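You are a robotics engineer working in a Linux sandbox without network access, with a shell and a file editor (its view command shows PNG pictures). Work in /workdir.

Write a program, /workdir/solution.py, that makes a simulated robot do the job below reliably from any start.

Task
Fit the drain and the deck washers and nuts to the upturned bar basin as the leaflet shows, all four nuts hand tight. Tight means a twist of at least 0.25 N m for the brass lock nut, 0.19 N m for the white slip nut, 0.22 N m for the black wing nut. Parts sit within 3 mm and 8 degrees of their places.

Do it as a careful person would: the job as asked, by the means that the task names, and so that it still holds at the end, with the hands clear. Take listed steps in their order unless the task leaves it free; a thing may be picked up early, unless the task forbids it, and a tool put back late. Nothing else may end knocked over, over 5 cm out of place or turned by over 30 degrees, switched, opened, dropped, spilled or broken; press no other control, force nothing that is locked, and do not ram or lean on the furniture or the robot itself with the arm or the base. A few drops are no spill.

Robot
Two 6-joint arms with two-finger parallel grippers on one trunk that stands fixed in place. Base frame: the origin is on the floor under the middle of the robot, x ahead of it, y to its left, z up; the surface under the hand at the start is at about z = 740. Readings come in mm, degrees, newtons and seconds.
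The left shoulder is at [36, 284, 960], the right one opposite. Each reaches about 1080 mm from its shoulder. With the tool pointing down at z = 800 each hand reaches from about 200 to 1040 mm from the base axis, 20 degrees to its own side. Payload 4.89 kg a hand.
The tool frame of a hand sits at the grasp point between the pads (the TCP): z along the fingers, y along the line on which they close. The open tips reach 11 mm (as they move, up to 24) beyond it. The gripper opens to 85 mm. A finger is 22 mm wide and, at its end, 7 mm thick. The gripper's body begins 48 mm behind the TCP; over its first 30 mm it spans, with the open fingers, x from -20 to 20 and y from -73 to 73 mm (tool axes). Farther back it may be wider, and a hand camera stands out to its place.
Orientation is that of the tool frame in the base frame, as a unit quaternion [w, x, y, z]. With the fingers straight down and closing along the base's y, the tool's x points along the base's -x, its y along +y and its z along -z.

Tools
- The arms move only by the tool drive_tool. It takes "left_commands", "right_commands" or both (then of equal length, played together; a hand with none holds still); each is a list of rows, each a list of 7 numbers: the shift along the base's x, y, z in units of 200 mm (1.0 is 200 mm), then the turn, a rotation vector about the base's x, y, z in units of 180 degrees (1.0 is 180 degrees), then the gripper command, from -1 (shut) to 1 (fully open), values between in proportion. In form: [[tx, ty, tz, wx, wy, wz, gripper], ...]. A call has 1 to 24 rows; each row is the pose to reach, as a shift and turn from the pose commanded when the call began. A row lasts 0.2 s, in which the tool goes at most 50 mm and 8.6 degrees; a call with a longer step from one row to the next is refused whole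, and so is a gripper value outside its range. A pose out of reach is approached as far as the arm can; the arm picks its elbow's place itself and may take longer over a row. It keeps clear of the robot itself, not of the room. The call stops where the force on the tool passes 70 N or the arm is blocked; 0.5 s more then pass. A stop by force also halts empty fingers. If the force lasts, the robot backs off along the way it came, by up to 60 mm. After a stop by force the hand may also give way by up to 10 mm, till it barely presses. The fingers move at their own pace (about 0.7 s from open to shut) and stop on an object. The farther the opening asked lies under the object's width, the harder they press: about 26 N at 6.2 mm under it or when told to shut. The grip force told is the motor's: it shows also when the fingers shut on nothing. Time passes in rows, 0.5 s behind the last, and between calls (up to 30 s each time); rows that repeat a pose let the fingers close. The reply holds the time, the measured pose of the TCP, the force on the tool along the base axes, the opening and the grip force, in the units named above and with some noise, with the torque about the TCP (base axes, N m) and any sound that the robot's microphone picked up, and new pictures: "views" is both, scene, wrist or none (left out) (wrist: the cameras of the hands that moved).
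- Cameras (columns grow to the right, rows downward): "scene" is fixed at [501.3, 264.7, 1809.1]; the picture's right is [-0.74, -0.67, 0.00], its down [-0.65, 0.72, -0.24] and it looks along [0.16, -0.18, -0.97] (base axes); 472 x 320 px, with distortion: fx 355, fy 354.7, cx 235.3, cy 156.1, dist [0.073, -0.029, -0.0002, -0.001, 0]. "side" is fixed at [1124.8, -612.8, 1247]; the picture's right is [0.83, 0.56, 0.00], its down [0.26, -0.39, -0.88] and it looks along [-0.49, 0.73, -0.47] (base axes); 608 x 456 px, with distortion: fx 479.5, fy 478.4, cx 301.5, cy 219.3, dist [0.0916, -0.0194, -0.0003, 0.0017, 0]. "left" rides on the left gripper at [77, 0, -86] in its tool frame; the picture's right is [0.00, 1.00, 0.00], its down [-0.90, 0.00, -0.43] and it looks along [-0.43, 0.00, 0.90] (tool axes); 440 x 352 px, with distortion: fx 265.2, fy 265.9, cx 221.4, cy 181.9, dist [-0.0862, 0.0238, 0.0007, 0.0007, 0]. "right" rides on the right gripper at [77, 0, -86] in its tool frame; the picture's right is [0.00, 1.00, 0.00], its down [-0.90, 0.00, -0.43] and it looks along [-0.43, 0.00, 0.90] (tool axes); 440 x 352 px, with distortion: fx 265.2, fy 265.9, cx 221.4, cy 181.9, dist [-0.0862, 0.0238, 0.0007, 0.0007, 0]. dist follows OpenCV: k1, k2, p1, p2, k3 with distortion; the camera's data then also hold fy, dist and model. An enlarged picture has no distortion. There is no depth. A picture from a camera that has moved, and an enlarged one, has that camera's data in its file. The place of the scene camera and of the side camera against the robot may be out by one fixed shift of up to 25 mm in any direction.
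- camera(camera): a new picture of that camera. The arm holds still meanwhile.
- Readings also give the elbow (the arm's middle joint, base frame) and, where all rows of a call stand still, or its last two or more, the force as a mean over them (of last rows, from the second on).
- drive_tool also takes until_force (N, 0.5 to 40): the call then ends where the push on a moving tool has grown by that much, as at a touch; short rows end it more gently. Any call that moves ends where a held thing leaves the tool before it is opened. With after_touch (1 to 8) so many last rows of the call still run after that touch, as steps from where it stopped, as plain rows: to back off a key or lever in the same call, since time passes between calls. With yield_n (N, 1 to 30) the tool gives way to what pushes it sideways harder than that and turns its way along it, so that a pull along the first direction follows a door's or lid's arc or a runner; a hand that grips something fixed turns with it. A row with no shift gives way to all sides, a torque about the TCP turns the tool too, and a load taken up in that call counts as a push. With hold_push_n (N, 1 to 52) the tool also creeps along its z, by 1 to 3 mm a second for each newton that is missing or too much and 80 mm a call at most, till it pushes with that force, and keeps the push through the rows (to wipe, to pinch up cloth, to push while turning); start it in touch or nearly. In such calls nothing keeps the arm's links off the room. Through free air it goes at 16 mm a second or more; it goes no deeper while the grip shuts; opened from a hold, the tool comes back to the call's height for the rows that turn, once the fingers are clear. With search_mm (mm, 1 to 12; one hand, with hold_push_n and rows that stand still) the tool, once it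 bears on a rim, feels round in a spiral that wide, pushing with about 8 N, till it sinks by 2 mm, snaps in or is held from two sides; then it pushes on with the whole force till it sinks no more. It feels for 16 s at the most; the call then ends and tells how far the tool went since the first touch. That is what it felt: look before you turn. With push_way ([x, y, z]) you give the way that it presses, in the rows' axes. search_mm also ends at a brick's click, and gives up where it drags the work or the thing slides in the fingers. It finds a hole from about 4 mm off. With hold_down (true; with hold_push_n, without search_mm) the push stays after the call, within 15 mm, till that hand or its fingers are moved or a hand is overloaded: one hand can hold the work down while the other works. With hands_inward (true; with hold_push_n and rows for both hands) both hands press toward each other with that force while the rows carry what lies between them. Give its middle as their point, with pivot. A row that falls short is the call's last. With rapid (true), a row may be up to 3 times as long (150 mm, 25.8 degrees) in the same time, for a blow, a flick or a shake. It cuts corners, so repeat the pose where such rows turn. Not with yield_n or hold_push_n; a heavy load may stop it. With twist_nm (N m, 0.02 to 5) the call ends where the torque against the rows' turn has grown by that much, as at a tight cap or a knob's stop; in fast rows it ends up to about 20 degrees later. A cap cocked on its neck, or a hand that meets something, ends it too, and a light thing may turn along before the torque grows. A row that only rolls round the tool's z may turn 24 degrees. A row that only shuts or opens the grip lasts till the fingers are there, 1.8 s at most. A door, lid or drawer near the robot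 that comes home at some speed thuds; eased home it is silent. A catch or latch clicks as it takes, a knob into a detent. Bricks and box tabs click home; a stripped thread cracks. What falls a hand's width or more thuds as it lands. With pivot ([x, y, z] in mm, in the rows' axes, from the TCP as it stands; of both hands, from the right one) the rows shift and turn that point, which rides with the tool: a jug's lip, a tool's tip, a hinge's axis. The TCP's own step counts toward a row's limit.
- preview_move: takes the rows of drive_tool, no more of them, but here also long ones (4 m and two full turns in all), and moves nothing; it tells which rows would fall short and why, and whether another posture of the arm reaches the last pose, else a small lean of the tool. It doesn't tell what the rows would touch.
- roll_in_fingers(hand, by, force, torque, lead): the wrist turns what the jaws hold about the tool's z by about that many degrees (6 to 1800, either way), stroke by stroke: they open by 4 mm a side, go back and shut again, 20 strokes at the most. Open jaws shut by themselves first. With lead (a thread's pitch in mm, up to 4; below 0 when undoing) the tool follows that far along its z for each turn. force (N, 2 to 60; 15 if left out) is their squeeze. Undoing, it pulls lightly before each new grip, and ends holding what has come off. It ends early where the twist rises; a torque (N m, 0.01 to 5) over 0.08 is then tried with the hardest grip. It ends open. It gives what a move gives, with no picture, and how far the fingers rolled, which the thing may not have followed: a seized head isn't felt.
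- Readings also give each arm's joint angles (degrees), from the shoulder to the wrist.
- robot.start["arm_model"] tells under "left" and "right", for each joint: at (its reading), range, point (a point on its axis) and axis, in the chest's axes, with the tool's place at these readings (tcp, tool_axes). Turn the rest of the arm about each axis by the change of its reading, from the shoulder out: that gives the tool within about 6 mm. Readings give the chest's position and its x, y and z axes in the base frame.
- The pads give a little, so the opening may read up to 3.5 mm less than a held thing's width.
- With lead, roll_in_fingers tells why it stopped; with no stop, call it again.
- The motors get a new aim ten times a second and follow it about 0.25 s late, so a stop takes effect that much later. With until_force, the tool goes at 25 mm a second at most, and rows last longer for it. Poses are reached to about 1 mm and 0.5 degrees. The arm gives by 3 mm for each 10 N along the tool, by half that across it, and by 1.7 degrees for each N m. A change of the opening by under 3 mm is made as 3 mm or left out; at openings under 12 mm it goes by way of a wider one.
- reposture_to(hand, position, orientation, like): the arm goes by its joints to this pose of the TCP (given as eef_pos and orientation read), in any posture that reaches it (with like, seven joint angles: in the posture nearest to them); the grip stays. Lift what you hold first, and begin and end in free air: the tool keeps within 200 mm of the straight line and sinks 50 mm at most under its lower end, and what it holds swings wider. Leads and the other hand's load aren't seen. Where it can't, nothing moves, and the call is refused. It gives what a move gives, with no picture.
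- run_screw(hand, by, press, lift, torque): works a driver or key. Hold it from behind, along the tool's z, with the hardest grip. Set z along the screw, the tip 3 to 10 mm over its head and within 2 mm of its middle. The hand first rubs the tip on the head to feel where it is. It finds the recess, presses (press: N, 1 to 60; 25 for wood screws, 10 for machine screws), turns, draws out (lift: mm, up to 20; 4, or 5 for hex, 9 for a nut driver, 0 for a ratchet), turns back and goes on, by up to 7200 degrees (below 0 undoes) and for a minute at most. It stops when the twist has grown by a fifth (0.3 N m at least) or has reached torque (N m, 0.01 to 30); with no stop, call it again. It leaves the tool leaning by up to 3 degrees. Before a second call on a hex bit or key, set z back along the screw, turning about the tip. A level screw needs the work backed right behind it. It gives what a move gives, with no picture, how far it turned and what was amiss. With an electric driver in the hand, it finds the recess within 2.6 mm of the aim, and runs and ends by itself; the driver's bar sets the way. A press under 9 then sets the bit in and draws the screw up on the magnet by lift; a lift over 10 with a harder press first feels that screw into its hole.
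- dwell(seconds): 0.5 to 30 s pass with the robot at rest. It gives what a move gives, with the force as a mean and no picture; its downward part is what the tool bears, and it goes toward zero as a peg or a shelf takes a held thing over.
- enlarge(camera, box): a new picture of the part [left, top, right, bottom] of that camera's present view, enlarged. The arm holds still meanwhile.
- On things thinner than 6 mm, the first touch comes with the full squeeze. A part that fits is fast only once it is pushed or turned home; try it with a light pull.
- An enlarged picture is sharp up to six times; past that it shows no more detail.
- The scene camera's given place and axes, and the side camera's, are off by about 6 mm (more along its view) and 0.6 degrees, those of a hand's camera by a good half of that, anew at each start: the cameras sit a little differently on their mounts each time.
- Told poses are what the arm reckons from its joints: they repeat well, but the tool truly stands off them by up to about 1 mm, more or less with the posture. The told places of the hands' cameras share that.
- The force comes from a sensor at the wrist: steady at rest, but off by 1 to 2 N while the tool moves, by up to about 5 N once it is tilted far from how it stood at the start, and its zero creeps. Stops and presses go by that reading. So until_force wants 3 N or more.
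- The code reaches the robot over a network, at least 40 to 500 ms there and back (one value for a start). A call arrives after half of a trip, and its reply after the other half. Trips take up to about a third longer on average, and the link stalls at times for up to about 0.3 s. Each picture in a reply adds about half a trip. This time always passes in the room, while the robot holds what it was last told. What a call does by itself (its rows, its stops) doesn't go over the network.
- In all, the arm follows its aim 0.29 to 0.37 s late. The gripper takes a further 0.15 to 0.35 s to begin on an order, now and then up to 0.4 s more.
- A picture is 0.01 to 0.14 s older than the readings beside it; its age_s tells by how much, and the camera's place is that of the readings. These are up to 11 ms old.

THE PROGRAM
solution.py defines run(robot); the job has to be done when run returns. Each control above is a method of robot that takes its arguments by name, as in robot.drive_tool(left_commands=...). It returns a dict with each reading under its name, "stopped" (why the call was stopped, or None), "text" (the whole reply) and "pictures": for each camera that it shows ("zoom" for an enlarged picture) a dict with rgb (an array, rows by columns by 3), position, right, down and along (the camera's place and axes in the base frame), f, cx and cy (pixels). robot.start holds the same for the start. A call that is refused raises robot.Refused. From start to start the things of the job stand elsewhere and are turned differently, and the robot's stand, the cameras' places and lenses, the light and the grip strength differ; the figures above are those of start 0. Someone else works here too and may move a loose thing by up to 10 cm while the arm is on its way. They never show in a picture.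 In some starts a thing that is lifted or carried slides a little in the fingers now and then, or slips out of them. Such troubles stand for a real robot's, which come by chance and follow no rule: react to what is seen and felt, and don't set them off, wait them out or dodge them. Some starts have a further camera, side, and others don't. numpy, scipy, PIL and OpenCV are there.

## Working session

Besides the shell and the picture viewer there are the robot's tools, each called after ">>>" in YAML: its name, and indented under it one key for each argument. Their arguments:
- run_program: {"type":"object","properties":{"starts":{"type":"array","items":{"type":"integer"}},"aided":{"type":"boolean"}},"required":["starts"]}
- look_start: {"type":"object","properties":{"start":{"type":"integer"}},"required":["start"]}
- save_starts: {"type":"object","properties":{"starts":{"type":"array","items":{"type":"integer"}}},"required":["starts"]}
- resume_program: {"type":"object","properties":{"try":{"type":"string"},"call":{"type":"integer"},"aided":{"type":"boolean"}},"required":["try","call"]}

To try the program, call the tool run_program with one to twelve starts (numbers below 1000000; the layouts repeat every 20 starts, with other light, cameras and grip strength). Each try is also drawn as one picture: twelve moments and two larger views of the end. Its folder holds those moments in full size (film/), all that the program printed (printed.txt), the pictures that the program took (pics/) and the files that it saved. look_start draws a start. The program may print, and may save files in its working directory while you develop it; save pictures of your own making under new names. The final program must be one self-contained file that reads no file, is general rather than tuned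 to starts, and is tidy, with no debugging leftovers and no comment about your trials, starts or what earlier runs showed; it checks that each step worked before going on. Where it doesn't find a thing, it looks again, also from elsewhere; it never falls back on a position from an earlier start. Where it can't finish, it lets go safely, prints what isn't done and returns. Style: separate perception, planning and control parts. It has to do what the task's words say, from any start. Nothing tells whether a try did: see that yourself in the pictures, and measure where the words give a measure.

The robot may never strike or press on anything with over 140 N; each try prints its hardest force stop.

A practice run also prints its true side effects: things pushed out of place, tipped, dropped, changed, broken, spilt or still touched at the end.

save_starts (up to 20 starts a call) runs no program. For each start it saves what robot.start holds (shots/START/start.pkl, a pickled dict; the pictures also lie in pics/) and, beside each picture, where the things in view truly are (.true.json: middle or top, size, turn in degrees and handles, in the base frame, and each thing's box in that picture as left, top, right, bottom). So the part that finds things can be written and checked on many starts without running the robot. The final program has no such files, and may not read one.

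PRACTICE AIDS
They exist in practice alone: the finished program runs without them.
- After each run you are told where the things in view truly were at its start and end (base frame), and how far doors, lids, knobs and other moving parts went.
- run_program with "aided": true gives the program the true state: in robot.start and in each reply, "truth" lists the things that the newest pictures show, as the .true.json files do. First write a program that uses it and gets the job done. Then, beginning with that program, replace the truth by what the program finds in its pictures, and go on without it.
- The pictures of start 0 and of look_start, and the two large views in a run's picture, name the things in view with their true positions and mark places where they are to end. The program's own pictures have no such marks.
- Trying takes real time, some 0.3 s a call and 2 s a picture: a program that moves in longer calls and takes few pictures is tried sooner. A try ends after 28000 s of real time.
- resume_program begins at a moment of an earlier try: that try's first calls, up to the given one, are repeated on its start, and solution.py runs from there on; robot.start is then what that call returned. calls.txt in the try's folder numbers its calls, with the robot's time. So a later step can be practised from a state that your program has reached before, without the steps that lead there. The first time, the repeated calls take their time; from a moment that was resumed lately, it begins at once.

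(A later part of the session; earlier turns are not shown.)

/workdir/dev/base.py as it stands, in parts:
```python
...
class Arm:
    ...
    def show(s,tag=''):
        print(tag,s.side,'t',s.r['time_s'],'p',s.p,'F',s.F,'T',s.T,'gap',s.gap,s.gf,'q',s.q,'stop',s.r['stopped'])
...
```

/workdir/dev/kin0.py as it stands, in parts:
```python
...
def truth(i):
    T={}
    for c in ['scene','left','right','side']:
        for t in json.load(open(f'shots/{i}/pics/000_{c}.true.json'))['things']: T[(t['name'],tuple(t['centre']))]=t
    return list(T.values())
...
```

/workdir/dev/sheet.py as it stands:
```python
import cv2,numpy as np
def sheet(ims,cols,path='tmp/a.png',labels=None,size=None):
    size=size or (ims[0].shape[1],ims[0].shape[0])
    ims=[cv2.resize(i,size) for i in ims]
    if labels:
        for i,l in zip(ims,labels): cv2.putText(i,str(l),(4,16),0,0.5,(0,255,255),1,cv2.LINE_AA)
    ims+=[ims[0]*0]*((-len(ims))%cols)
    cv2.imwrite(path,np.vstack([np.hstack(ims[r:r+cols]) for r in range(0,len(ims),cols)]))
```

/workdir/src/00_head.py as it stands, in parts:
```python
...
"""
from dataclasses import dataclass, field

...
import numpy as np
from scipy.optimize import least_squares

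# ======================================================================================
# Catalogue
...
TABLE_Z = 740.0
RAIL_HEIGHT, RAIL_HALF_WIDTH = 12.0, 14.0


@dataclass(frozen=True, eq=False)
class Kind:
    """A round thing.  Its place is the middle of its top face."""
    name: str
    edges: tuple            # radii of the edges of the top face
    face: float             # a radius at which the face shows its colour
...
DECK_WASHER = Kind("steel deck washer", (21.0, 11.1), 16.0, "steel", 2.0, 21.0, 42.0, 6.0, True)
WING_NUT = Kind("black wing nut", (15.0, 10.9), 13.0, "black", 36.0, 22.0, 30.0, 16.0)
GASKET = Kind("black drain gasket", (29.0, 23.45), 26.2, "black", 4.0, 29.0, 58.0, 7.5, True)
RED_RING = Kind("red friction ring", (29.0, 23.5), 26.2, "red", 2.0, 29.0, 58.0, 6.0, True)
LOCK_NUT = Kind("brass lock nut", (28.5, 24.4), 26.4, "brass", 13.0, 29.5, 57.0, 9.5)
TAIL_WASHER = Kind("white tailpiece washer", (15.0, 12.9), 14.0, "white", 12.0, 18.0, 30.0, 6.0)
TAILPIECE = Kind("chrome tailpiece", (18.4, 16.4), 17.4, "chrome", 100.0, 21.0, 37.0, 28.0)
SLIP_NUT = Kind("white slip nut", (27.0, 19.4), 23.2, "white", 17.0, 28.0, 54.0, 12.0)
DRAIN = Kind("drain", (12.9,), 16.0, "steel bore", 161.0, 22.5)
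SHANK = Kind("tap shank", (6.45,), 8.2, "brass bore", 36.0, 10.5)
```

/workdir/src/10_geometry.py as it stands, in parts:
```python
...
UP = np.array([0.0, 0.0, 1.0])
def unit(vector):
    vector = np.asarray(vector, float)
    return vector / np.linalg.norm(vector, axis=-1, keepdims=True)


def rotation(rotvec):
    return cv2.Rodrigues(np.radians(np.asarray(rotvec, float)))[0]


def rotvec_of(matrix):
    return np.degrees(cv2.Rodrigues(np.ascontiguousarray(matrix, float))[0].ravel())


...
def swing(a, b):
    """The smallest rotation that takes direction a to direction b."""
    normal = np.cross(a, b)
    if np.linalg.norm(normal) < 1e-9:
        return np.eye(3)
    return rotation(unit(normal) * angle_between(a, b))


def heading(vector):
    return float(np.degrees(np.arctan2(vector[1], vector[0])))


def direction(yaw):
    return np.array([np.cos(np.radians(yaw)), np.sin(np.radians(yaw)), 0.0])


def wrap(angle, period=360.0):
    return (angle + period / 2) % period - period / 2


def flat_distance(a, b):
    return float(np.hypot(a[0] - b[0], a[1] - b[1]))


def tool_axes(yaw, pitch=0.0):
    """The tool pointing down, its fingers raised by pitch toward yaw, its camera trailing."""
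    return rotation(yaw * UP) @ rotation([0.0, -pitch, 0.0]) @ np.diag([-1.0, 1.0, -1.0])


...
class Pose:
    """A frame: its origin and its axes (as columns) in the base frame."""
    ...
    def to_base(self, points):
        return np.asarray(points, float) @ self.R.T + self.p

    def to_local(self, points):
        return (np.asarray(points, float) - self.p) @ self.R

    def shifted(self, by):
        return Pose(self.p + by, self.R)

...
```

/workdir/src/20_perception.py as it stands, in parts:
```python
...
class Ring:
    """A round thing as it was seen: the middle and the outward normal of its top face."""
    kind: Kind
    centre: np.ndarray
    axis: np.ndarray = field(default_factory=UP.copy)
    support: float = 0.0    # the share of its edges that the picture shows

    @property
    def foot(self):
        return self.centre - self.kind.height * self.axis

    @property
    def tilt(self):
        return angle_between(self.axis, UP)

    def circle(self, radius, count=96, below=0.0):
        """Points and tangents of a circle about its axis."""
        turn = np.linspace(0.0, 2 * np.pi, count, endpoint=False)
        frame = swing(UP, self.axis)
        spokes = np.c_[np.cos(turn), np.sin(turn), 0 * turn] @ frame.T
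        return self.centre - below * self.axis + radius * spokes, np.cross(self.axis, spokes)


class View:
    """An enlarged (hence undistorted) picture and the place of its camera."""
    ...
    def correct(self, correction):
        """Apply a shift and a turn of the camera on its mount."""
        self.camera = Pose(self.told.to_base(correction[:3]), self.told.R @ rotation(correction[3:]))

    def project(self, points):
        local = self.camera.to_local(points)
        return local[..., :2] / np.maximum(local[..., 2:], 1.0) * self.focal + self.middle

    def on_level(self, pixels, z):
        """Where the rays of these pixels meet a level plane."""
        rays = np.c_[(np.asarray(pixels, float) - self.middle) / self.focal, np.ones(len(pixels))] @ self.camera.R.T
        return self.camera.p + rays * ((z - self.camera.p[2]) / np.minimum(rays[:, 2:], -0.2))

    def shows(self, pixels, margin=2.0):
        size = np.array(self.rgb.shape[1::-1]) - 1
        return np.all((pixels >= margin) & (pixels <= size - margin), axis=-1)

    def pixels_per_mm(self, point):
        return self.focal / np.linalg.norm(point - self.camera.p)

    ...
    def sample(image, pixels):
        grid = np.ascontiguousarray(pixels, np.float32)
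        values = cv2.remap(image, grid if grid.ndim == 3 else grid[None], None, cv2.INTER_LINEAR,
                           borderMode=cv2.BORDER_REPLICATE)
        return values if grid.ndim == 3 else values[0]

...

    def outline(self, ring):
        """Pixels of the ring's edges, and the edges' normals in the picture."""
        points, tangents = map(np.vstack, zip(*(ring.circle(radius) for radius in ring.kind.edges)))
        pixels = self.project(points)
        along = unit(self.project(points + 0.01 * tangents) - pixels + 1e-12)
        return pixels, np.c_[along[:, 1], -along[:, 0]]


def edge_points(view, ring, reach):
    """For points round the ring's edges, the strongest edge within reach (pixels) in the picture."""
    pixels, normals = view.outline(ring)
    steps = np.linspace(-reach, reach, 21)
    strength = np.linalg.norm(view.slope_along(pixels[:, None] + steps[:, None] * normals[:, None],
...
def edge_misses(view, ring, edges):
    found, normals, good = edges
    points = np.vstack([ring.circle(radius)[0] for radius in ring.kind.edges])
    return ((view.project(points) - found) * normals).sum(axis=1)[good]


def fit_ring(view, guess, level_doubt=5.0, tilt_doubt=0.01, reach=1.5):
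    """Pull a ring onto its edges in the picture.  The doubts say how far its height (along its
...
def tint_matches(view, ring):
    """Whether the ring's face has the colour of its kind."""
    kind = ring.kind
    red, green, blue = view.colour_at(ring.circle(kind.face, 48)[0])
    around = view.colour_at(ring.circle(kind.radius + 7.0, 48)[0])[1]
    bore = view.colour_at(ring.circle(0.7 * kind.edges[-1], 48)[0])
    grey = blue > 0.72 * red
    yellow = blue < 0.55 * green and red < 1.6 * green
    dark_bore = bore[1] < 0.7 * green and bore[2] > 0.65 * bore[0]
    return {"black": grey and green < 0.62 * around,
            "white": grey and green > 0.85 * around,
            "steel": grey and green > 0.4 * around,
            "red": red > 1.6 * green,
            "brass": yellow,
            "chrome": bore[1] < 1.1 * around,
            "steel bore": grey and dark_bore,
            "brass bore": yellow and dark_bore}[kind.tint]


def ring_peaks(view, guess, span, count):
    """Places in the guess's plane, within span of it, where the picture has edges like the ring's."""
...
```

```bash
cd /workdir/src; python3 - <<'E'
import re
s=open('10_geometry.py').read()
s=s.replace("return np.degrees(cv2.Rodrigues(np.ascontiguousarray(matrix, float))[0].ravel())","return Rotation.from_matrix(matrix).as_rotvec(degrees=True)")
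open('10_geometry.py','w').write(s)
s=open('00_head.py').read()
s=s.replace("from scipy.optimize import least_squares\n","from scipy.optimize import least_squares\nfrom scipy.spatial.transform import Rotation\n")
s=s.replace('''RAIL_HEIGHT, RAIL_HALF_WIDTH = 12.0, 14.0
''','''RAIL_HEIGHT, RAIL_HALF_WIDTH = 12.0, 14.0

# The basin, about its drain: u runs toward the tap shanks, v across; heights are over the table.
DECK_U, DECK_V, DECK_HEIGHT = (-123.0, 207.0), 160.0, 8.0
BOWL_U, BOWL_V, BOWL_HEIGHT = 102.0, 143.0, 128.0
SHANK_U, SHANK_V = 166.8, 75.0
DRAIN_RIM = 3.0         # the rim stands this far over the bore
''')
open('00_head.py','w').write(s)
s=open('20_perception.py').read()
s=s.replace('''    grey = blue > 0.72 * red
    yellow = blue < 0.55 * green and red < 1.6 * green''','''    grey = blue > 0.72 * red
    yellow = blue < 0.65 * green and red < 1.7 * green''').replace("green < 0.62 * around","green < 0.75 * around").replace('"red": red > 1.6 * green','"red": red > 1.6 * green and blue > 0.55 * green')
s+='''
def find_rings(view, guess, span, count=1, level_doubt=6.0, tilt_doubt=8.0):
    """Rings of the guess's kind near it, the clearest first.  Their support is the mean of how
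    well the template matched and how much of their edges the fit found."""
    rings = []
    for peak in ring_peaks(view, guess, span, count + 2):
        if peak.support < 0.3:
            break
        ring = fit_ring(view, peak, level_doubt, tilt_doubt)
        ring.support = (ring.support + peak.support) / 2
        if view.shows(view.outline(ring)[0]).mean() > 0.85 and tint_matches(view, ring):
            rings.append(ring)
    return apart(rings)[:count]


def apart(rings):
    """The clearest of the rings that are too near each other to be different things."""
    kept = []
    for ring in sorted(rings, key=lambda r: -r.support):
        if all(flat_distance(ring.centre, other.centre) > 25.0 for other in kept):
            kept.append(ring)
    return kept


def measure_ring(view, guess, span=12.0, level_doubt=3.0, tilt_doubt=0.01):
    """The ring in a close picture, or None.  Its template is tried at several distances."""
    sight = unit(guess.centre - view.camera.p)
    step = 0.5 * np.linalg.norm(guess.centre - view.camera.p) / guess.kind.edges[0]
    best = None
    for farther in (0.0, step, -step, 2.2 * step, -2.2 * step):
        for peak in ring_peaks(view, Ring(guess.kind, guess.centre + farther * sight, guess.axis), span, 2):
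            ring = fit_ring(view, peak, 20.0, tilt_doubt, reach=1.0)
            if tint_matches(view, ring) and (best is None or ring.support > best.support):
                best = ring
        if best is not None and best.support > 0.7:
            break
    if best is None or best.support < 0.4:
        return None
    sight = best.centre - view.camera.p
    level = best.centre + sight * ((guess.centre - best.centre) @ best.axis) / (sight @ best.axis)
    if np.linalg.norm(level - best.centre) < 0.5 * step:
        return fit_ring(view, Ring(best.kind, level, best.axis), level_doubt, tilt_doubt, reach=0.6)
    return best


def calibrate_camera(views, rings):
    """The shift and turn of a hand camera on its mount that make one ring, seen from several
    poses of the hand, stand in one place.  Gives them, the ring, and the miss left (mm)."""
    edges = [edge_points(view, ring, 3.0) for view, ring in zip(views, rings)]
    kind, start = rings[0].kind, np.mean([ring.centre for ring in rings], axis=0)

    def misses(x):
        for view in views:
            view.correct(x[:6])
        return [edge_misses(view, Ring(kind, start + x[6:]), found) / view.pixels_per_mm(start)
                for view, found in zip(views, edges)]

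    def residuals(x):
        return np.concatenate(misses(x) + [x[:3] / 15.0, x[3:6] / 1.5])

    x = least_squares(residuals, np.zeros(9), loss="soft_l1", f_scale=0.2).x
    return x[:6], Ring(kind, start + x[6:], support=1.0), max(float(np.median(np.abs(m))) for m in misses(x))


def wing_heading(view, nut):
    """The heading of a wing nut's wings, and how clearly they show."""
    level = Ring(nut.kind, nut.centre - 2.5 * nut.axis, nut.axis)
    shade = np.mean([view.sample(view.rgb, view.project(level.circle(radius, 120)[0]))[:, 1]
                     for radius in (18.0, 19.0, 20.0)], axis=0)
    lighter = np.maximum(shade[:60], shade[60:])
    dark = np.clip(1 - lighter / np.median(lighter), 0.0, None) ** 2
    spokes = level.circle(1.0, 120)[0][:60] - level.centre
    doubled = dark @ np.exp(2j * np.arctan2(spokes[:, 1], spokes[:, 0]))
    return float(np.degrees(np.angle(doubled)) / 2), float(np.sqrt(dark.max()))


def rail_heading(view, ring):
    """The heading of the straight edges under a ring: that of the rail on which it lies."""
    across, down = np.meshgrid(*[np.arange(-45.0, 45.0, 0.5)] * 2)
    pixels = view.project(ring.foot + np.dstack([across, down, 0 * across]))
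    plane = cv2.GaussianBlur(np.sqrt(view.sample(view.rgb, pixels) + 4.0), (0, 0), 1.2)
    slope = (cv2.Sobel(plane, cv2.CV_32F, 1, 0) + 1j * cv2.Sobel(plane, cv2.CV_32F, 0, 1)).sum(axis=2)
    radius = np.hypot(across, down)
    clear = (radius > ring.kind.edges[0] + 4) | (radius < ring.kind.edges[-1] - 4)
    votes = np.abs(slope) * (clear & view.shows(pixels) & (radius < 45))
    turn = np.degrees(np.angle(slope))
    tally = [(votes * (np.abs(wrap(turn - normal, 180.0)) < 4)).sum() for normal in range(0, 180, 2)]
    return float(wrap(2 * np.argmax(tally) + 90.0, 180.0))

'''
open('20_perception.py','w').write(s)
E
cat > 30_planning.py <<'E'

# ======================================================================================
# Planning
# ======================================================================================

CAMERA_ON_TOOL = np.array([77.0, 0.0, -86.0])
FULL_GAP = 85.0


def tip_reach(gap):
    """How far the finger tips stand beyond the TCP at this opening."""
    return float(np.sqrt(57.5 ** 2 - (gap / 2 - 5.5) ** 2) - 33.0)


def box_points(xs, ys, zs, spacing=9.0):
    axes = [np.linspace(low, high, int(np.ceil(abs(high - low) / spacing)) + 1) for low, high in (xs, ys, zs)]
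    grid = np.stack(np.meshgrid(*axes, indexing="ij"), axis=-1)
    skin = np.ones(grid.shape[:3], bool)
    skin[1:-1, 1:-1, 1:-1] = False
    return grid[skin]


@lru_cache(maxsize=None)
def hand_points(gap):
    """Points on the skin of a hand with this opening, in its tool frame."""
    tip, half = tip_reach(gap), gap / 2
    knuckle, heel = half + 31.0, 62.5 + gap / 11
    link = [[x, knuckle + (heel - knuckle) * s, tip - 47.0 - 58.0 * s]
            for x in (-12.0, 0.0, 12.0) for s in np.linspace(0.0, 1.0, 8)]
    finger = np.vstack([box_points((-11, 11), (half, half + 7.5), (tip - 6, tip), 5.5),
                        box_points((-11, 11), (half, half + 14), (tip - 37, tip - 7)),
                        box_points((-19, 19), (half - 3, half + 12), (tip - 52, tip - 42), 13.0), link])
    turn = np.radians(np.arange(0, 360, 30))
    wrist = [[42 * np.cos(t), 42 * np.sin(t), z] for t in turn for z in (-95.0, -130.0, -170.0, -210.0)]
    return np.vstack([finger, finger * [1, -1, 1], wrist,
                      box_points((-20, 20), (-25, 25), (-80, -48), 13.0),
                      box_points((62, 100), (-14, 14), (-121, -85), 13.0),
                      box_points((-58, -35), (-18, 18), (-127, -82), 13.0)])


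def ring_points(ring):
    """Points on the skin of a round thing."""
    levels = np.linspace(0.0, ring.kind.height, int(ring.kind.height / 20) + 2)
    return np.vstack([ring.circle(ring.kind.radius, 12, below)[0] for below in levels])


class Kinematics:
    """Which poses an arm reaches, in the posture that it starts in."""
    ROLL_LIMIT = 170.0

    def __init__(self, start, side):
        model = start["arm_model"][side]
        chest = Pose(np.array(start["chest position"], float), np.array(start["chest axes"], float).T)
        point, axis = chest.to_base(model["point"]), np.array(model["axis"]) @ chest.R.T
        tool = Pose(chest.to_base(model["tcp"]), chest.R @ np.array(model["tool_axes"]).T)
        wrist = point[6] + axis[6] * ((point[5] - point[6]) @ axis[6])
        across = axis[1]
        self.base = point[0]
        self.hand_length = float(np.linalg.norm(tool.p - wrist))
        self.wrist_length = float(np.linalg.norm(wrist - point[5]))
        self.side_offset = float((wrist - self.base) @ across)
        self.length = sum(np.linalg.norm(np.cross(point[b] - point[a], across)) for a, b in ((1, 3), (3, 4)))
        self.wrist_sign = np.sign((wrist - point[5]) @ np.cross(tool.R[:, 2], across))
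        self.roll_sign = np.sign(axis[6] @ tool.R[:, 2])
        self.roll_zero = 0.0
        self.roll_zero = model["at"][6] - self.posture(tool)[1]

    def posture(self, pose):
        """How much reach is to spare at this pose (below 0: not reached), and the last joint's angle."""
        wrist = pose.p - self.hand_length * pose.R[:, 2] - self.base
        out = np.hypot(wrist[0], wrist[1])
        if out < 200.0:
            return -1.0, 0.0
        across = direction(heading(wrist) - np.degrees(np.arcsin(self.side_offset / out)) + 90.0)
        link = self.wrist_sign * np.cross(pose.R[:, 2], across)
        if np.linalg.norm(link) < 0.35:
            return -1.0, 0.0
        span = np.linalg.norm(np.cross(wrist - self.wrist_length * unit(link), across))
        roll = np.degrees(np.arctan2(link @ pose.R[:, 1], -link @ pose.R[:, 0]))
        return min(self.length - span, span - 200.0), wrap(self.roll_zero + self.roll_sign * roll)

    def reaches(self, poses, spare=10.0):
        """Whether the arm can go through these poses, one after the other."""
        slack, roll = np.array([self.posture(pose) for pose in poses]).T
        return bool(slack.min() >= spare and np.abs(roll).max() <= self.ROLL_LIMIT
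                    and np.all(np.abs(np.diff(roll)) < 120.0))


def slab_distance(side, top, rounding=0.0):
    """The distance from a prism, given those from its side and from its top."""
    side, top = side + rounding, top + rounding
    return np.hypot(np.maximum(side, 0), np.maximum(top, 0)) + np.minimum(np.maximum(side, top), 0) - rounding


def oblong_distance(u, v, half_u, half_v, rounding=0.0):
    return slab_distance(np.abs(u) - half_u, np.abs(v) - half_v, rounding)


class Scene:
    """What is known to stand on the table, and how near to it a hand would come."""

    def __init__(self):
        self.floor = TABLE_Z
        self.drain, self.shanks = None, []
        self.loose = []         # parts that are not fitted
        self.fitted = []
        self.rails = []         # a point and a heading each
        self.leaflet = None     # the x of its foot and the y of its two sides

    @property
    def basin(self):
        toward = heading(np.mean([shank.centre for shank in self.shanks], axis=0) - self.drain.centre)
        return Pose(np.r_[self.drain.centre[:2], self.floor], rotation(toward * UP))

    def distances(self, points, ignore=()):
        """The distance of each point from the nearest thing but the table."""
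        x, y, height = points[:, 0], points[:, 1], points[:, 2] - self.floor
        found = [np.full(len(points), 500.0)]
        if self.drain is not None:
            u, v, _ = self.basin.to_local(points).T
            taper = 0.06 * height
            found += [slab_distance(oblong_distance(u, v, BOWL_U - taper, BOWL_V - taper, 25.0), height - BOWL_HEIGHT, 14.0),
                      slab_distance(oblong_distance(u - np.mean(DECK_U), v, np.ptp(DECK_U) / 2, DECK_V), height - DECK_HEIGHT),
                      slab_distance(oblong_distance(u, v, 112.0, DECK_V - 2), height - DECK_HEIGHT - 12.0)]
        for ring in filter(None, [self.drain] + self.shanks + self.fitted + self.loose):
            if ring not in ignore:
                along = (points - ring.centre) @ ring.axis
                out = np.linalg.norm(points - ring.centre - along[:, None] * ring.axis, axis=1)
                top = DRAIN_RIM if ring.kind is DRAIN else 0.0
                found.append(slab_distance(out - ring.kind.radius, np.maximum(along - top, -along - ring.kind.height)))
        for point, yaw in self.rails:
            u, v, _ = Pose(point, rotation(yaw * UP)).to_local(points).T
            found.append(slab_distance(oblong_distance(u, v, 45.0, RAIL_HALF_WIDTH), height - RAIL_HEIGHT))
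        if self.leaflet is not None:
            foot, right, left = self.leaflet
            found.append(np.max([right - y, y - left, 0.87 * (foot - x) + 0.5 * height, height - 280.0], axis=0))
        return np.min(found, axis=0)

    def clearance(self, poses, points, ignore=()):
        """How near these points of a hand come to anything, the table too, in these poses."""
        placed = np.vstack([pose.to_base(points) for pose in poses])
        return float(min(self.distances(placed, ignore).min(), placed[:, 2].min() - self.floor + 4.0))


def line(start, end, step=40.0, turn_step=8.0, laps=0):
    """Evenly spaced poses after start up to end.  The hand turns about the vertical by the
    shorter way, plus so many laps."""
    twist = wrap(end.yaw - start.yaw) + 360.0 * laps
    lean = rotvec_of(rotation(-twist * UP) @ end.R @ start.R.T)
    count = int(max(1, np.ceil(np.linalg.norm(end.p - start.p) / step),
                    np.ceil(np.linalg.norm(np.r_[abs(twist) + abs(lean[2]), lean[:2]]) / turn_step)))
    return [Pose(start.p + s * (end.p - start.p), rotation(s * twist * UP) @ rotation(s * lean) @ start.R)
            for s in np.arange(1, count + 1) / count]


def plan_route(scene, kinematics, start, goal, points, margin=14.0):
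    """Corner poses of a free way from start to goal, with the laps of its middle leg; or None.
    The hand rises, crosses over and comes down, and draws in where it can't reach so high."""
    lowest = max(start.p[2], goal.p[2])
    for height in [None] + list(lowest + np.arange(0.0, 330.0, 22.0)):
        ends = [start, goal]
        if height is not None:
            ends = [raised(kinematics, pose, height) for pose in ends]
            if None in ends:
                return None
        for laps in (0, 1, -1):
            if kinematics.reaches([ends[0]] + line(*ends, laps=laps), spare=3.0):
                break
        else:
            continue
        if scene.clearance([ends[0]] + line(*ends, step=14.0, laps=laps), points) < margin:
            continue
        legs = [(start, ends[0]), (goal, ends[1])]
        if all(scene.clearance(line(a, b, step=14.0), points) >= min(margin, scene.clearance([a], points) - 2.0)
               for a, b in legs):
            return [(ends[0], 0), (ends[1], laps), (goal, 0)]
    return None


def raised(kinematics, pose, height):
    inward = unit((kinematics.base - pose.p) * [1, 1, 0])
    for back in np.arange(0.0, 200.0, 15.0):
        candidate = pose.shifted((height - pose.p[2]) * UP + back * inward)
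        if kinematics.posture(candidate)[0] >= 4.0:
            return candidate
    return None


def hand_at(point, axes, in_tool):
    """The pose with these axes in which the given point of the tool frame lies at point."""
    return Pose(np.asarray(point, float) - axes @ np.asarray(in_tool, float), axes)


def hand_for(held, centre, yaw):
    """The pose that puts a held ring (given in the tool frame) upright with its top at centre."""
    upright = tool_axes(yaw) @ swing(held.axis, -UP)
    return hand_at(centre, upright, held.centre)


def grip_point(kind, pitch):
    """Where the middle of a gripped part's top face lies in the tool frame."""
    sine, cosine = np.sin(np.radians(pitch)), np.cos(np.radians(pitch))
    back = (kind.depth - 11.0 * abs(sine) * (kind.depth > 8)) / cosine
    return np.array([0.0, 0.0, tip_reach(kind.width) - back])


def grasp_pose(ring, yaw, pitch):
    return hand_at(ring.centre, swing(UP, ring.axis) @ tool_axes(yaw, pitch), grip_point(ring.kind, pitch))

E
sed -i 's/^from dataclasses import dataclass, field/from dataclasses import dataclass, field\nfrom functools import lru_cache/' 00_head.py
cat > 40_control.py <<'E'

# ======================================================================================
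# Control
# ======================================================================================

class Trouble(Exception):
    """A step did not go as planned; the message says how."""


class Arm:
    """One arm, with its gripper and its camera."""
    MAX_ROWS = 24

    def __init__(self, robot, side):
        self.robot, self.side = robot, side
        self.kinematics = Kinematics(robot.start, side)
        self.correction = np.zeros(6)       # of the camera on its mount
        self.held = None                    # a Ring in the tool frame
        self._read(robot.start)
        self.aim = self.home = self.pose    # aim is the commanded pose
        self.asked_gap = min(FULL_GAP, self.gap)
        self.lens = robot.start["pictures"][side]

    def _read(self, reply):
        def reading(name):
            return np.array(reply[f"{self.side}_{name}"], float)

        self.reply = reply
        self.pose = Pose(reading("eef_pos"), Rotation.from_quat(np.roll(reading("orientation"), -1)).as_matrix())
        self.force, self.torque = reading("wrist_force"), reading("torque")
        self.gap, self.squeeze = float(reading("finger_gap")), float(reading("grasp_force"))

    def drive(self, poses, gaps=None, **options):
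        """One call through these poses.  Gives why it was stopped, or None."""
        gaps = gaps or [self.asked_gap] * len(poses)
        rows = [[*((pose.p - self.aim.p) / 200.0), *(rotvec_of(pose.R @ self.aim.R.T) / 180.0), 2 * gap / FULL_GAP - 1]
                for pose, gap in zip(poses, gaps)]
        self._read(self.robot.drive_tool(**{f"{self.side}_commands": np.array(rows).tolist()}, **options))
        stopped = self.reply["stopped"]
        row = re.search(r"row (\d+)", stopped or "")
        self.asked_gap = gaps[min(int(row.group(1)), len(gaps)) - 1 if row else -1]
        self.aim = self.pose if stopped or "hold_push_n" in options else poses[-1]
        return stopped

    def follow(self, poses, **options):
        for first in range(0, len(poses), self.MAX_ROWS):
            stopped = self.drive(poses[first:first + self.MAX_ROWS], **options)
            if stopped:
                return stopped
        return None

    def move(self, goal, step=40.0):
        """Straight to goal through free air."""
        self.move_through(line(self.aim, goal, step))

    def move_through(self, poses):
        stopped = self.follow(poses)
        if stopped:
            raise Trouble(f"the {self.side} arm was stopped: {stopped}")
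        error = self.pose.p - self.aim.p
        twist = rotvec_of(self.pose.R @ self.aim.R.T)
        if np.linalg.norm(error) > 5.0 or np.linalg.norm(twist) > 2.5:
            self.aim = self.pose
            raise Trouble(f"the {self.side} arm fell short of its pose")
        self.aim = Pose(self.aim.p + 0.25 * error, rotation(0.25 * twist) @ self.aim.R)

    def feel(self, goal, force=4.0, step=1.5):
        """Slowly toward goal until something is touched.  Gives whether it was."""
        return self.follow(line(self.aim, goal, step), until_force=force) is not None

    def set_gap(self, gap):
        self.drive([self.aim], [float(np.clip(gap, 0.0, FULL_GAP))])

    def rest(self, seconds=0.5):
        """Stand still, so that force and torque are read as means."""
        self._read(self.robot.dwell(seconds=seconds))

    def snap(self, box):
        self._read(self.robot.enlarge(camera=self.side, box=[int(round(edge)) for edge in box]))
        return View(self.reply["pictures"]["zoom"], self.correction)

    def look_at(self, point, half_size):
        """An enlarged picture that shows this much round a point."""
        local = self.pose.to_local(point) - CAMERA_ON_TOOL
        ahead = max(20.0, local @ [-0.43, 0.0, 0.903])
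        ray = np.array([local[1], local @ [-0.903, 0.0, -0.43]]) / ahead
        middle = [self.lens["cx"], self.lens["cy"]] + self.lens["f"] * ray * (1 + self.lens["dist"][0] * min(1.0, ray @ ray))
        limit = np.array(self.lens["rgb"].shape[1::-1]) / 2
        half = limit * np.clip(self.lens["f"] * half_size / ahead / limit[1], 1 / 6, 1.0)
        middle = np.clip(middle, half, 2 * limit - half)
        return self.snap(np.r_[middle - half, middle + half])

    def points(self):
        """The skin of the hand and of what it holds, in the tool frame."""
        hand = hand_points(round(self.gap))
        return hand if self.held is None else np.vstack([hand, ring_points(self.held)])

    def holding(self):
        """The held ring in the base frame."""
        return Ring(self.held.kind, self.pose.to_base(self.held.centre), self.pose.R @ self.held.axis)

E
sed -i 's/^from dataclasses import/import re\nfrom dataclasses import/' 00_head.py
cd ../dev; cat > lib.py <<'E'
import sys,glob,pickle,time,json
exec(''.join(open(f).read() for f in sorted(glob.glob('/workdir/src/[0-9]*.py'))))
from sheet import sheet
np.set_printoptions(precision=2,suppress=True,linewidth=200)
E
cat > t_kin.py <<'E'
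from lib import *
s=pickle.load(open('shots/1/start.pkl','rb'))
K={a:Kinematics(s,a) for a in ('left','right')}
print(vars(K['left']))
P=pickle.load(open('runs/004_start1/pics.pkl','rb'))
for p in P[:58:4]+P[55:57]:
    print(p[0],np.array(K[p[0]].posture(Pose(p[4],p[5]))),p[6][[3,6]], Pose(p[4],p[5]).to_local(p[3]['position']))
for p in P[15:20]:
    v=View(p[3]); r=measure_ring(v,Ring(WING_NUT,np.array(p[2],float))); print(r.centre,r.support,wing_heading(v,r))
for p in P[0:5]+P[30:34]:
    v=View(p[3]); t=time.time(); r=measure_ring(v,Ring(GASKET if p[1]=='gask' else DECK_WASHER,np.array(p[2],float)),tilt_doubt=10); print(r.centre,r.tilt,r.support,rail_heading(v,r),time.time()-t)
E
python3 t_kin.py
```

```text
{'base': array([ 59.93, 420.12, 959.8 ]), 'hand_length': 242.09001020489498, 'wrist_length': 99.96449169101787, 'side_offset': -133.99027847170785, 'length': np.float64(816.9279011918909), 'wrist_sign': np.float64(1.0), 'roll_sign': np.float64(-1.0), 'roll_zero': np.float64(-0.003317342344613561)}
left [237.89  -7.91] [115.4  -8. ] [ 76.7    0.35 -87.8 ]
left [225.67  -5.59] [87.5 -5.6] [ 77.92   0.02 -87.47]
left [179.4   -7.89] [124.9  -7.9] [ 76.27  -0.   -87.78]
left [178.01  79.03] [125.1  79. ] [ 76.6   -0.15 -87.75]
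left [ 276.55 -103.35] [ 108.8 -103.3] [ 77.09   0.11 -87.87]
left [198.9  -18.39] [ 81.9 -18.4] [ 77.05  -0.15 -87.69]
left [ 47.99 -14.04] [ 39.6 -14.1] [ 77.31   0.48 -87.39]
left [228.1   17.99] [88. 18.] [ 76.48   0.07 -87.76]
right [239.59 -68.52] [ 90.2 -68.5] [ 76.7    0.13 -86.22]
right [278.09 -86.15] [108.4 -86.2] [ 76.87   0.   -86.34]
right [294.6   88.91] [100.6  89. ] [ 76.63  -0.06 -86.31]
right [  0.27 106.73] [  1.2 106.7] [ 76.72   0.17 -85.71]
right [177.13 110.89] [ 76.8 110.8] [ 76.86   0.09 -86.14]
right [ 62.28 119.81] [ 44.9 119.9] [ 76.97   0.12 -85.78]
right [ 281.2  -119.06] [ 107.9 -119. ] [ 76.87  -0.1  -86.19]
right [286.81 -32.94] [106.9 -32.9] [ 76.86  -0.06 -86.04]
right [ 281.2  -119.06] [ 107.9 -119. ] [ 76.87  -0.1  -86.19]
[622.72 507.76 773.41] 0.984375 (55.5794792153792, 0.4665876626968384)
[621.28 504.59 773.27] 0.9791666666666666 (51.886734479587176, 0.6053500175476074)
[619.9  509.72 773.17] 0.96875 (54.5610945730288, 0.5567471981048584)
[624.43 507.76 774.41] 0.9791666666666666 (55.691464693289596, 0.5901511907577515)
[620.81 507.62 773.19] 0.796875 (52.298607333938854, 0.49274057149887085)
[602.34 361.24 752.67] 4.1680771056591555 0.7395833333333334 0.0 0.06076407432556152
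[601.12 358.15 753.8 ] 0.18498271441355843 0.921875 0.0 0.06038665771484375
[599.84 363.16 753.26] 0.3170403782031147 0.9114583333333334 0.0 0.06186509132385254
[603.55 361.27 754.83] 0.2170937217611683 0.9479166666666666 0.0 0.0680382251739502
[600.51 361.   752.18] 2.498398104998588 0.9791666666666666 0.0 0.058897972106933594
[ 675.33 -126.36  753.79] 0.3324278999938161 1.0 0.0 0.07263612747192383
[ 679.73 -127.01  753.28] 0.2868993124141318 0.9895833333333334 0.0 0.06419086456298828
[ 673.96 -130.49  753.58] 0.4226270516955324 1.0 0.0 0.06742405891418457
[ 676.01 -126.64  753.3 ] 0.3620783538166053 1.0 0.0 0.06936025619506836
```

```bash
cd /workdir/src; python3 - <<'E'
s=open('20_perception.py').read()
s=s.replace('''    def outline(self, ring):
        """Pixels of the ring's edges, and the edges' normals in the picture."""
        points, tangents = map(np.vstack, zip(*(ring.circle(radius) for radius in ring.kind.edges)))
        pixels = self.project(points)
        along = unit(self.project(points + 0.01 * tangents) - pixels + 1e-12)
        return pixels, np.c_[along[:, 1], -along[:, 0]]
''','''    def outline(self, ring):
        """Pixels of the ring's edges, and the edges' normals in the picture.  On a thin ring of
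        one even colour, a wall that faces the camera shows its lower edge and not its upper."""
        points, tangents = map(np.vstack, zip(*(ring.circle(radius) for radius in ring.kind.edges)))
        if ring.kind.on_rail and ring.kind.tint != "steel":
            outward = np.repeat([1.0, -1.0], len(points) // 2)
            facing = outward * (np.cross(tangents, ring.axis) * unit(self.camera.p - points)).sum(axis=1)
            points = points - np.clip(facing / 0.02, 0.0, 1.0)[:, None] * ring.kind.height * ring.axis
        pixels = self.project(points)
        along = unit(self.project(points + 0.01 * tangents) - pixels + 1e-12)
        return pixels, np.c_[along[:, 1], -along[:, 0]]
''')
s=s.replace('''    points = np.vstack([ring.circle(radius)[0] for radius in ring.kind.edges])
    return ((view.project(points) - found) * normals).sum(axis=1)[good]''','''    return ((view.outline(ring)[0] - found) * normals).sum(axis=1)[good]''')
s=s.replace('''        if peak.support < 0.3:
            break
        ring''','''        if peak.support < 0.4 or not tint_matches(view, peak):
            continue
        ring''')
s+='''
def find_parts(view, floor, kinds):
    """Rings of these kinds that stand upright in a wide picture.  Where two are seen in the same
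    spot, the one with a colour of its own wins."""
    height, width = view.rgb.shape[:2]
    found = []
    for kind in kinds:
        level = floor + kind.height + (RAIL_HEIGHT if kind.on_rail else 0.0)
        corners = view.on_level([[0, 0], [width, 0], [0, height], [width, height]], level)
        middle = corners.mean(axis=0)
        span = min(300.0, np.linalg.norm(corners - middle, axis=1).max())
        found += [ring for ring in find_rings(view, Ring(kind, middle), span, 2) if ring.support > 0.42]
    kept = []
    for ring in sorted(found, key=lambda r: (r.kind is TAILPIECE, -r.support)):
        near = 8.0 * view.pixels_per_mm(ring.centre)
        if all(np.linalg.norm(view.project(ring.centre) - view.project(other.centre)) > near for other in kept):
            kept.append(ring)
    return kept

'''
open('20_perception.py','w').write(s)
s=open('30_planning.py').read()
s=s.replace('''                along = (points - ring.centre) @ ring.axis
                out = np.linalg.norm(points - ring.centre - along[:, None] * ring.axis, axis=1)
                top = DRAIN_RIM if ring.kind is DRAIN else 0.0
                found.append(slab_distance(out - ring.kind.radius, np.maximum(along - top, -along - ring.kind.height)))
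''','''                found.append(ring_distance(ring, points))
''')
s=s.replace('''class Scene:''','''def ring_distance(ring, points):
    along = (points - ring.centre) @ ring.axis
    out = np.linalg.norm(points - ring.centre - along[:, None] * ring.axis, axis=1)
    top = DRAIN_RIM if ring.kind is DRAIN else 0.0
    return slab_distance(out - ring.kind.radius, np.maximum(along - top, -along - ring.kind.height))


class Scene:''')
s+='''
def sees(scene, pose, ring, held=None):
    """Whether the camera of a hand in this pose has a free view of the ring's top face."""
    eye = pose.to_base(CAMERA_ON_TOOL)
    rim = ring.circle(ring.kind.edges[0] + 1.0, 8)[0]
    local = pose.to_local(rim) - CAMERA_ON_TOOL
    lean = np.degrees(np.arctan2(-local[:, 0], local[:, 2]))
    if lean.min() < -4.0 or lean.max() > 55.0:
        return False
    rays = np.vstack([rim + s * (eye - rim) for s in np.linspace(0.12, 0.9, 30)])
    if held is not None and ring_distance(held, pose.to_local(rays)).min() < 1.0:
        return False
    return bool(scene.distances(rays, ignore=[ring]).min() > 0.0)


def by_size(limit, step):
    """0, step, -step, 2 step ... up to limit."""
    return sorted(np.arange(-limit, limit + step / 2, step), key=abs)

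'''
open('30_planning.py','w').write(s)
E
cat > 50_job.py <<'E'

# ======================================================================================
# The job
# ======================================================================================

PART_COUNTS = {DECK_WASHER: 2, WING_NUT: 2, GASKET: 1, RED_RING: 1, LOCK_NUT: 1,
               TAIL_WASHER: 1, TAILPIECE: 1, SLIP_NUT: 1}
WIDE_BOX = (96, 30, 346, 230)                   # the part of a hand's picture that its fingers leave free
WIDE_AIM = np.array([-26.0, 0.0, 311.0])        # where the middle of that part looks, in the tool frame
PATCHES = [(x, y) for y, xs in ((170, (590, 860)), (470, (860, 590)), (-470, (590, 860)), (-170, (860, 590)))
           for x in xs]
MORE_PATCHES = [(x, y) for y, xs in ((0, (720, 520, 930)), (320, (930, 720, 520)), (600, (560, 780)),
                                     (-320, (520, 720, 930)), (-600, (780, 560))) for x in xs]


class Workbench:
    """The two arms and what they know of the table: moving about and looking."""

    def __init__(self, robot):
        self.arms = [Arm(robot, side) for side in ("left", "right")]
        self.scene = Scene()
        self.posts = []         # sightings of the drain and the shanks, until the basin is known

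    def travel(self, arm, goal):
        """Take an arm to goal, round whatever stands in the way.  The other arm makes room first."""
        for other in self.arms:
            if other is not arm:
                self.park(other)
        self._route(arm, goal)

    def _route(self, arm, goal):
        route = plan_route(self.scene, arm.kinematics, arm.aim, goal, arm.points())
        if route is None:
            raise Trouble(f"the {arm.side} arm has no free way")
        poses = [arm.aim]
        for corner, laps in route:
            if corner is not poses[-1] and (laps or np.linalg.norm(corner.p - poses[-1].p) > 0.5
                                            or np.linalg.norm(corner.R - poses[-1].R) > 0.005):
                poses += line(poses[-1], corner, laps=laps) + [corner]
        arm.move_through(poses[1:-1] or [goal])

    def park(self, arm):
        place = np.array([430.0, np.copysign(430.0, arm.kinematics.base[1]), self.scene.floor + 350.0])
        if np.linalg.norm(arm.aim.p - place) > 10.0:
            self._route(arm, Pose(place, tool_axes(0.0)))

    def arms_by_nearness(self, point):
        return sorted(self.arms, key=lambda arm: flat_distance(arm.kinematics.base, point))

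    def scan(self, point, yaws=(0.0, 25.0, -25.0)):
        """Look over the table round a point, and bring the scene up to date with what is there."""
        target = np.r_[point[:2], self.scene.floor + 10.0]
        for arm, pitch, yaw in product(self.arms_by_nearness(target), (0.0, 8.0, 16.0, 24.0, 32.0), yaws):
            pose = hand_at(target, tool_axes(yaw, pitch), WIDE_AIM)
            if arm.held is None and arm.kinematics.reaches([pose]) and self.scene.clearance([pose], arm.points()) > 15.0:
                break
        else:
            return
        self.travel(arm, pose)
        if arm.asked_gap < FULL_GAP:
            arm.set_gap(FULL_GAP)
        view = arm.snap(WIDE_BOX)
        kinds = [kind for kind in PART_COUNTS if self.unfitted(kind)] + ([] if self.scene.drain else [DRAIN, SHANK])
        seen = [ring for ring in find_parts(view, self.scene.floor, kinds)
                if all(ring_distance(other, ring.centre[None])[0] > 8.0 for other in self.scene.fitted)]
        for known in self.scene.loose + self.posts:
            again = [ring for ring in seen if ring.kind is known.kind and flat_distance(ring.centre, known.centre) < 9.0]
            if again:
                seen.remove(again[0])
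            elif known in self.scene.loose and view.shows(view.outline(known)[0], 6.0).all() \
                    and sees(self.scene, arm.pose, known):
                self.scene.loose.remove(known)
                seen.append(known)
        for guess in seen:
            self.confirm(arm, guess)

    def confirm(self, arm, guess):
        """Check a sighting in a closer picture and enter it in the scene."""
        view = arm.look_at(guess.centre, guess.kind.radius + 22.0)
        ring = measure_ring(view, guess, 10.0, 4.0, 15.0 if len(guess.kind.edges) > 1 else 0.01)
        debug("confirm", guess.kind.name, guess.centre, guess.support, ring and (ring.centre, ring.tilt, ring.support))
        if ring is None or ring.support < 0.45:
            return
        things = self.posts if ring.kind in (DRAIN, SHANK) else self.scene.loose
        things[:] = [other for other in things
                     if other.kind is not ring.kind or flat_distance(other.centre, ring.centre) > 25.0] + [ring]
        if ring.kind is WING_NUT:
            ring.wings = wing_heading(view, ring)[0]
        if ring.kind.on_rail and abs(ring.foot[2] - self.scene.floor - RAIL_HEIGHT) < 8.0 \
                and all(flat_distance(point, ring.centre) > 20.0 for point, _ in self.scene.rails):
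            self.scene.rails.append((ring.foot, rail_heading(view, ring)))

    def unfitted(self, kind):
        return PART_COUNTS[kind] - sum(ring.kind is kind for ring in self.scene.fitted)

    def missing(self):
        return [kind for kind in PART_COUNTS if sum(ring.kind is kind for ring in self.scene.loose) < self.unfitted(kind)]

    def place_basin(self):
        """Take a drain and two shanks that stand as they do on the basin, if such were seen."""
        drains, shanks = ([ring for ring in self.posts if ring.kind is kind] for kind in (DRAIN, SHANK))
        for drain, pair in product(drains, combinations(shanks, 2)):
            if abs(flat_distance(pair[0].centre, pair[1].centre) - 2 * SHANK_V) < 15.0 and all(
                    abs(flat_distance(drain.centre, shank.centre) - np.hypot(SHANK_U, SHANK_V)) < 15.0 for shank in pair):
                self.scene.drain, self.scene.shanks, self.posts = drain, list(pair), []
                return

    def survey(self):
        """Find the basin and all the parts."""
        for number, patch in enumerate(PATCHES + MORE_PATCHES):
            if number >= len(PATCHES) and self.scene.drain and not self.missing():
                return
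            self.scan(patch)
            if not self.scene.drain:
                self.place_basin()
        if not self.scene.drain:
            raise Trouble("the basin was not found")

    def calibrate(self, arm):
        """Find how the hand's camera sits on its mount, from several views of one ring."""
        rings = [ring for ring in self.scene.loose if ring.kind in (DECK_WASHER, SLIP_NUT, RED_RING, GASKET, WING_NUT)
                 and ring.tilt < 8.0] + [self.scene.drain]
        for guess in sorted(rings, key=lambda ring: -ring.support + abs(flat_distance(ring.centre, arm.kinematics.base) - 600.0) / 1000.0):
            poses = calibration_poses(self.scene, arm.kinematics, guess, arm.points())
            if poses is None:
                continue
            views, found = [], []
            for pose in poses:
                self.travel(arm, pose)
                view = arm.look_at(guess.centre, guess.kind.edges[0] + 14.0)
                ring = measure_ring(view, Ring(guess.kind, guess.centre), 16.0, 20.0)
                if ring is None:
                    break
                views.append(view)
                found.append(ring)
            else:
                correction, ring, miss = calibrate_camera(views, found)
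                debug("calibrated", arm.side, guess.kind.name, correction, ring.centre, miss, [r.support for r in found])
                if miss < 0.3:
                    arm.correction, guess.centre = correction, ring.centre
                    return ring
        raise Trouble(f"the {arm.side} camera could not be calibrated")

E
cat >> 30_planning.py <<'E'

def calibration_poses(scene, kinematics, ring, points):
    """Poses from which to see a ring near and far, to either side, turned and pitched; or None."""
    wanted = [(0, 0, (0, 0, 200)), (0, 0, (60, 55, 95)), (0, 0, (60, -55, 95)), (0, 24, (0, 0, 80)),
              (0, 0, (0, 0, 60)), (80, 0, (0, 0, 60)), (-80, 0, (0, 0, 60))]
    for extra in (0.0, 40.0):
        poses = [hand_at(ring.centre, tool_axes(yaw, pitch), np.add(at, extra * UP)) for yaw, pitch, at in wanted]
        if all(kinematics.reaches([pose]) and sees(scene, pose, ring) for pose in poses) \
                and scene.clearance(poses, points) > 25.0:
            return poses
    return None

E
sed -i 's/^from functools import lru_cache/from functools import lru_cache\nfrom itertools import combinations, product/' 00_head.py
sed -i 's/^    support: float = 0.0    # the share of its edges that the picture shows/&\n    wings: float = 0.0      # the heading of a wing nut'"'"'s wings/' 20_perception.py
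cd ../dev; cat > dbg.py <<'E'

import pickle, base64, time
np.set_printoptions(precision=2,suppress=True,linewidth=220)
def _fmt(a):
    if isinstance(a,(float,np.floating)): return f'{a:.2f}'
    if isinstance(a,(tuple,list)): return '('+', '.join(_fmt(x) for x in a)+')'
    return str(a)
_N=[0,0.0]
def debug(*a): print(f'[{_N[0]} {_N[1]:.0f}s]',*map(_fmt,a))
class Spy:
    def __init__(s,r): s.r=r; s.start=r.start; s.Refused=r.Refused; s.truth={}
    def __getattr__(s,n):
        f=getattr(s.r,n)
        def g(**k):
            o=f(**k); _N[0]+=1; _N[1]=o.get('time_s',_N[1]); s.last=o
            for t in o.get('truth',[]) or []: s.truth[t['name']]=t
            for l in o['text'].split('\n'):
                if any(w in l for w in ('sound','heard','micro','crack','thud','click')): debug('TEXT',l)
            return o
        return g
E
cat > build.sh <<'E'
#!/bin/bash
cd /workdir; cat src/[0-8]*.py dev/dbg.py dev/$1 > solution.py; python3 -m py_compile solution.py
E
chmod +x build.sh; cat > e5.py <<'E'
def run(robot):
    b=Workbench(Spy(robot)); t=time.time()
    b.survey(); debug('missing',[k.name for k in b.missing()],len(b.scene.loose),b.scene.rails,time.time()-t)
    for a in b.arms[::-1]: b.calibrate(a)
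    debug('done',time.time()-t)
E
./build.sh e5.py; cat > last.sh <<'E'
#!/bin/bash
# usage: last.sh START  -> folder of the newest try of that start
ls -d /workdir/runs/*_start$1 | tail -1
E
chmod +x last.sh
```

```text
(no output)
```

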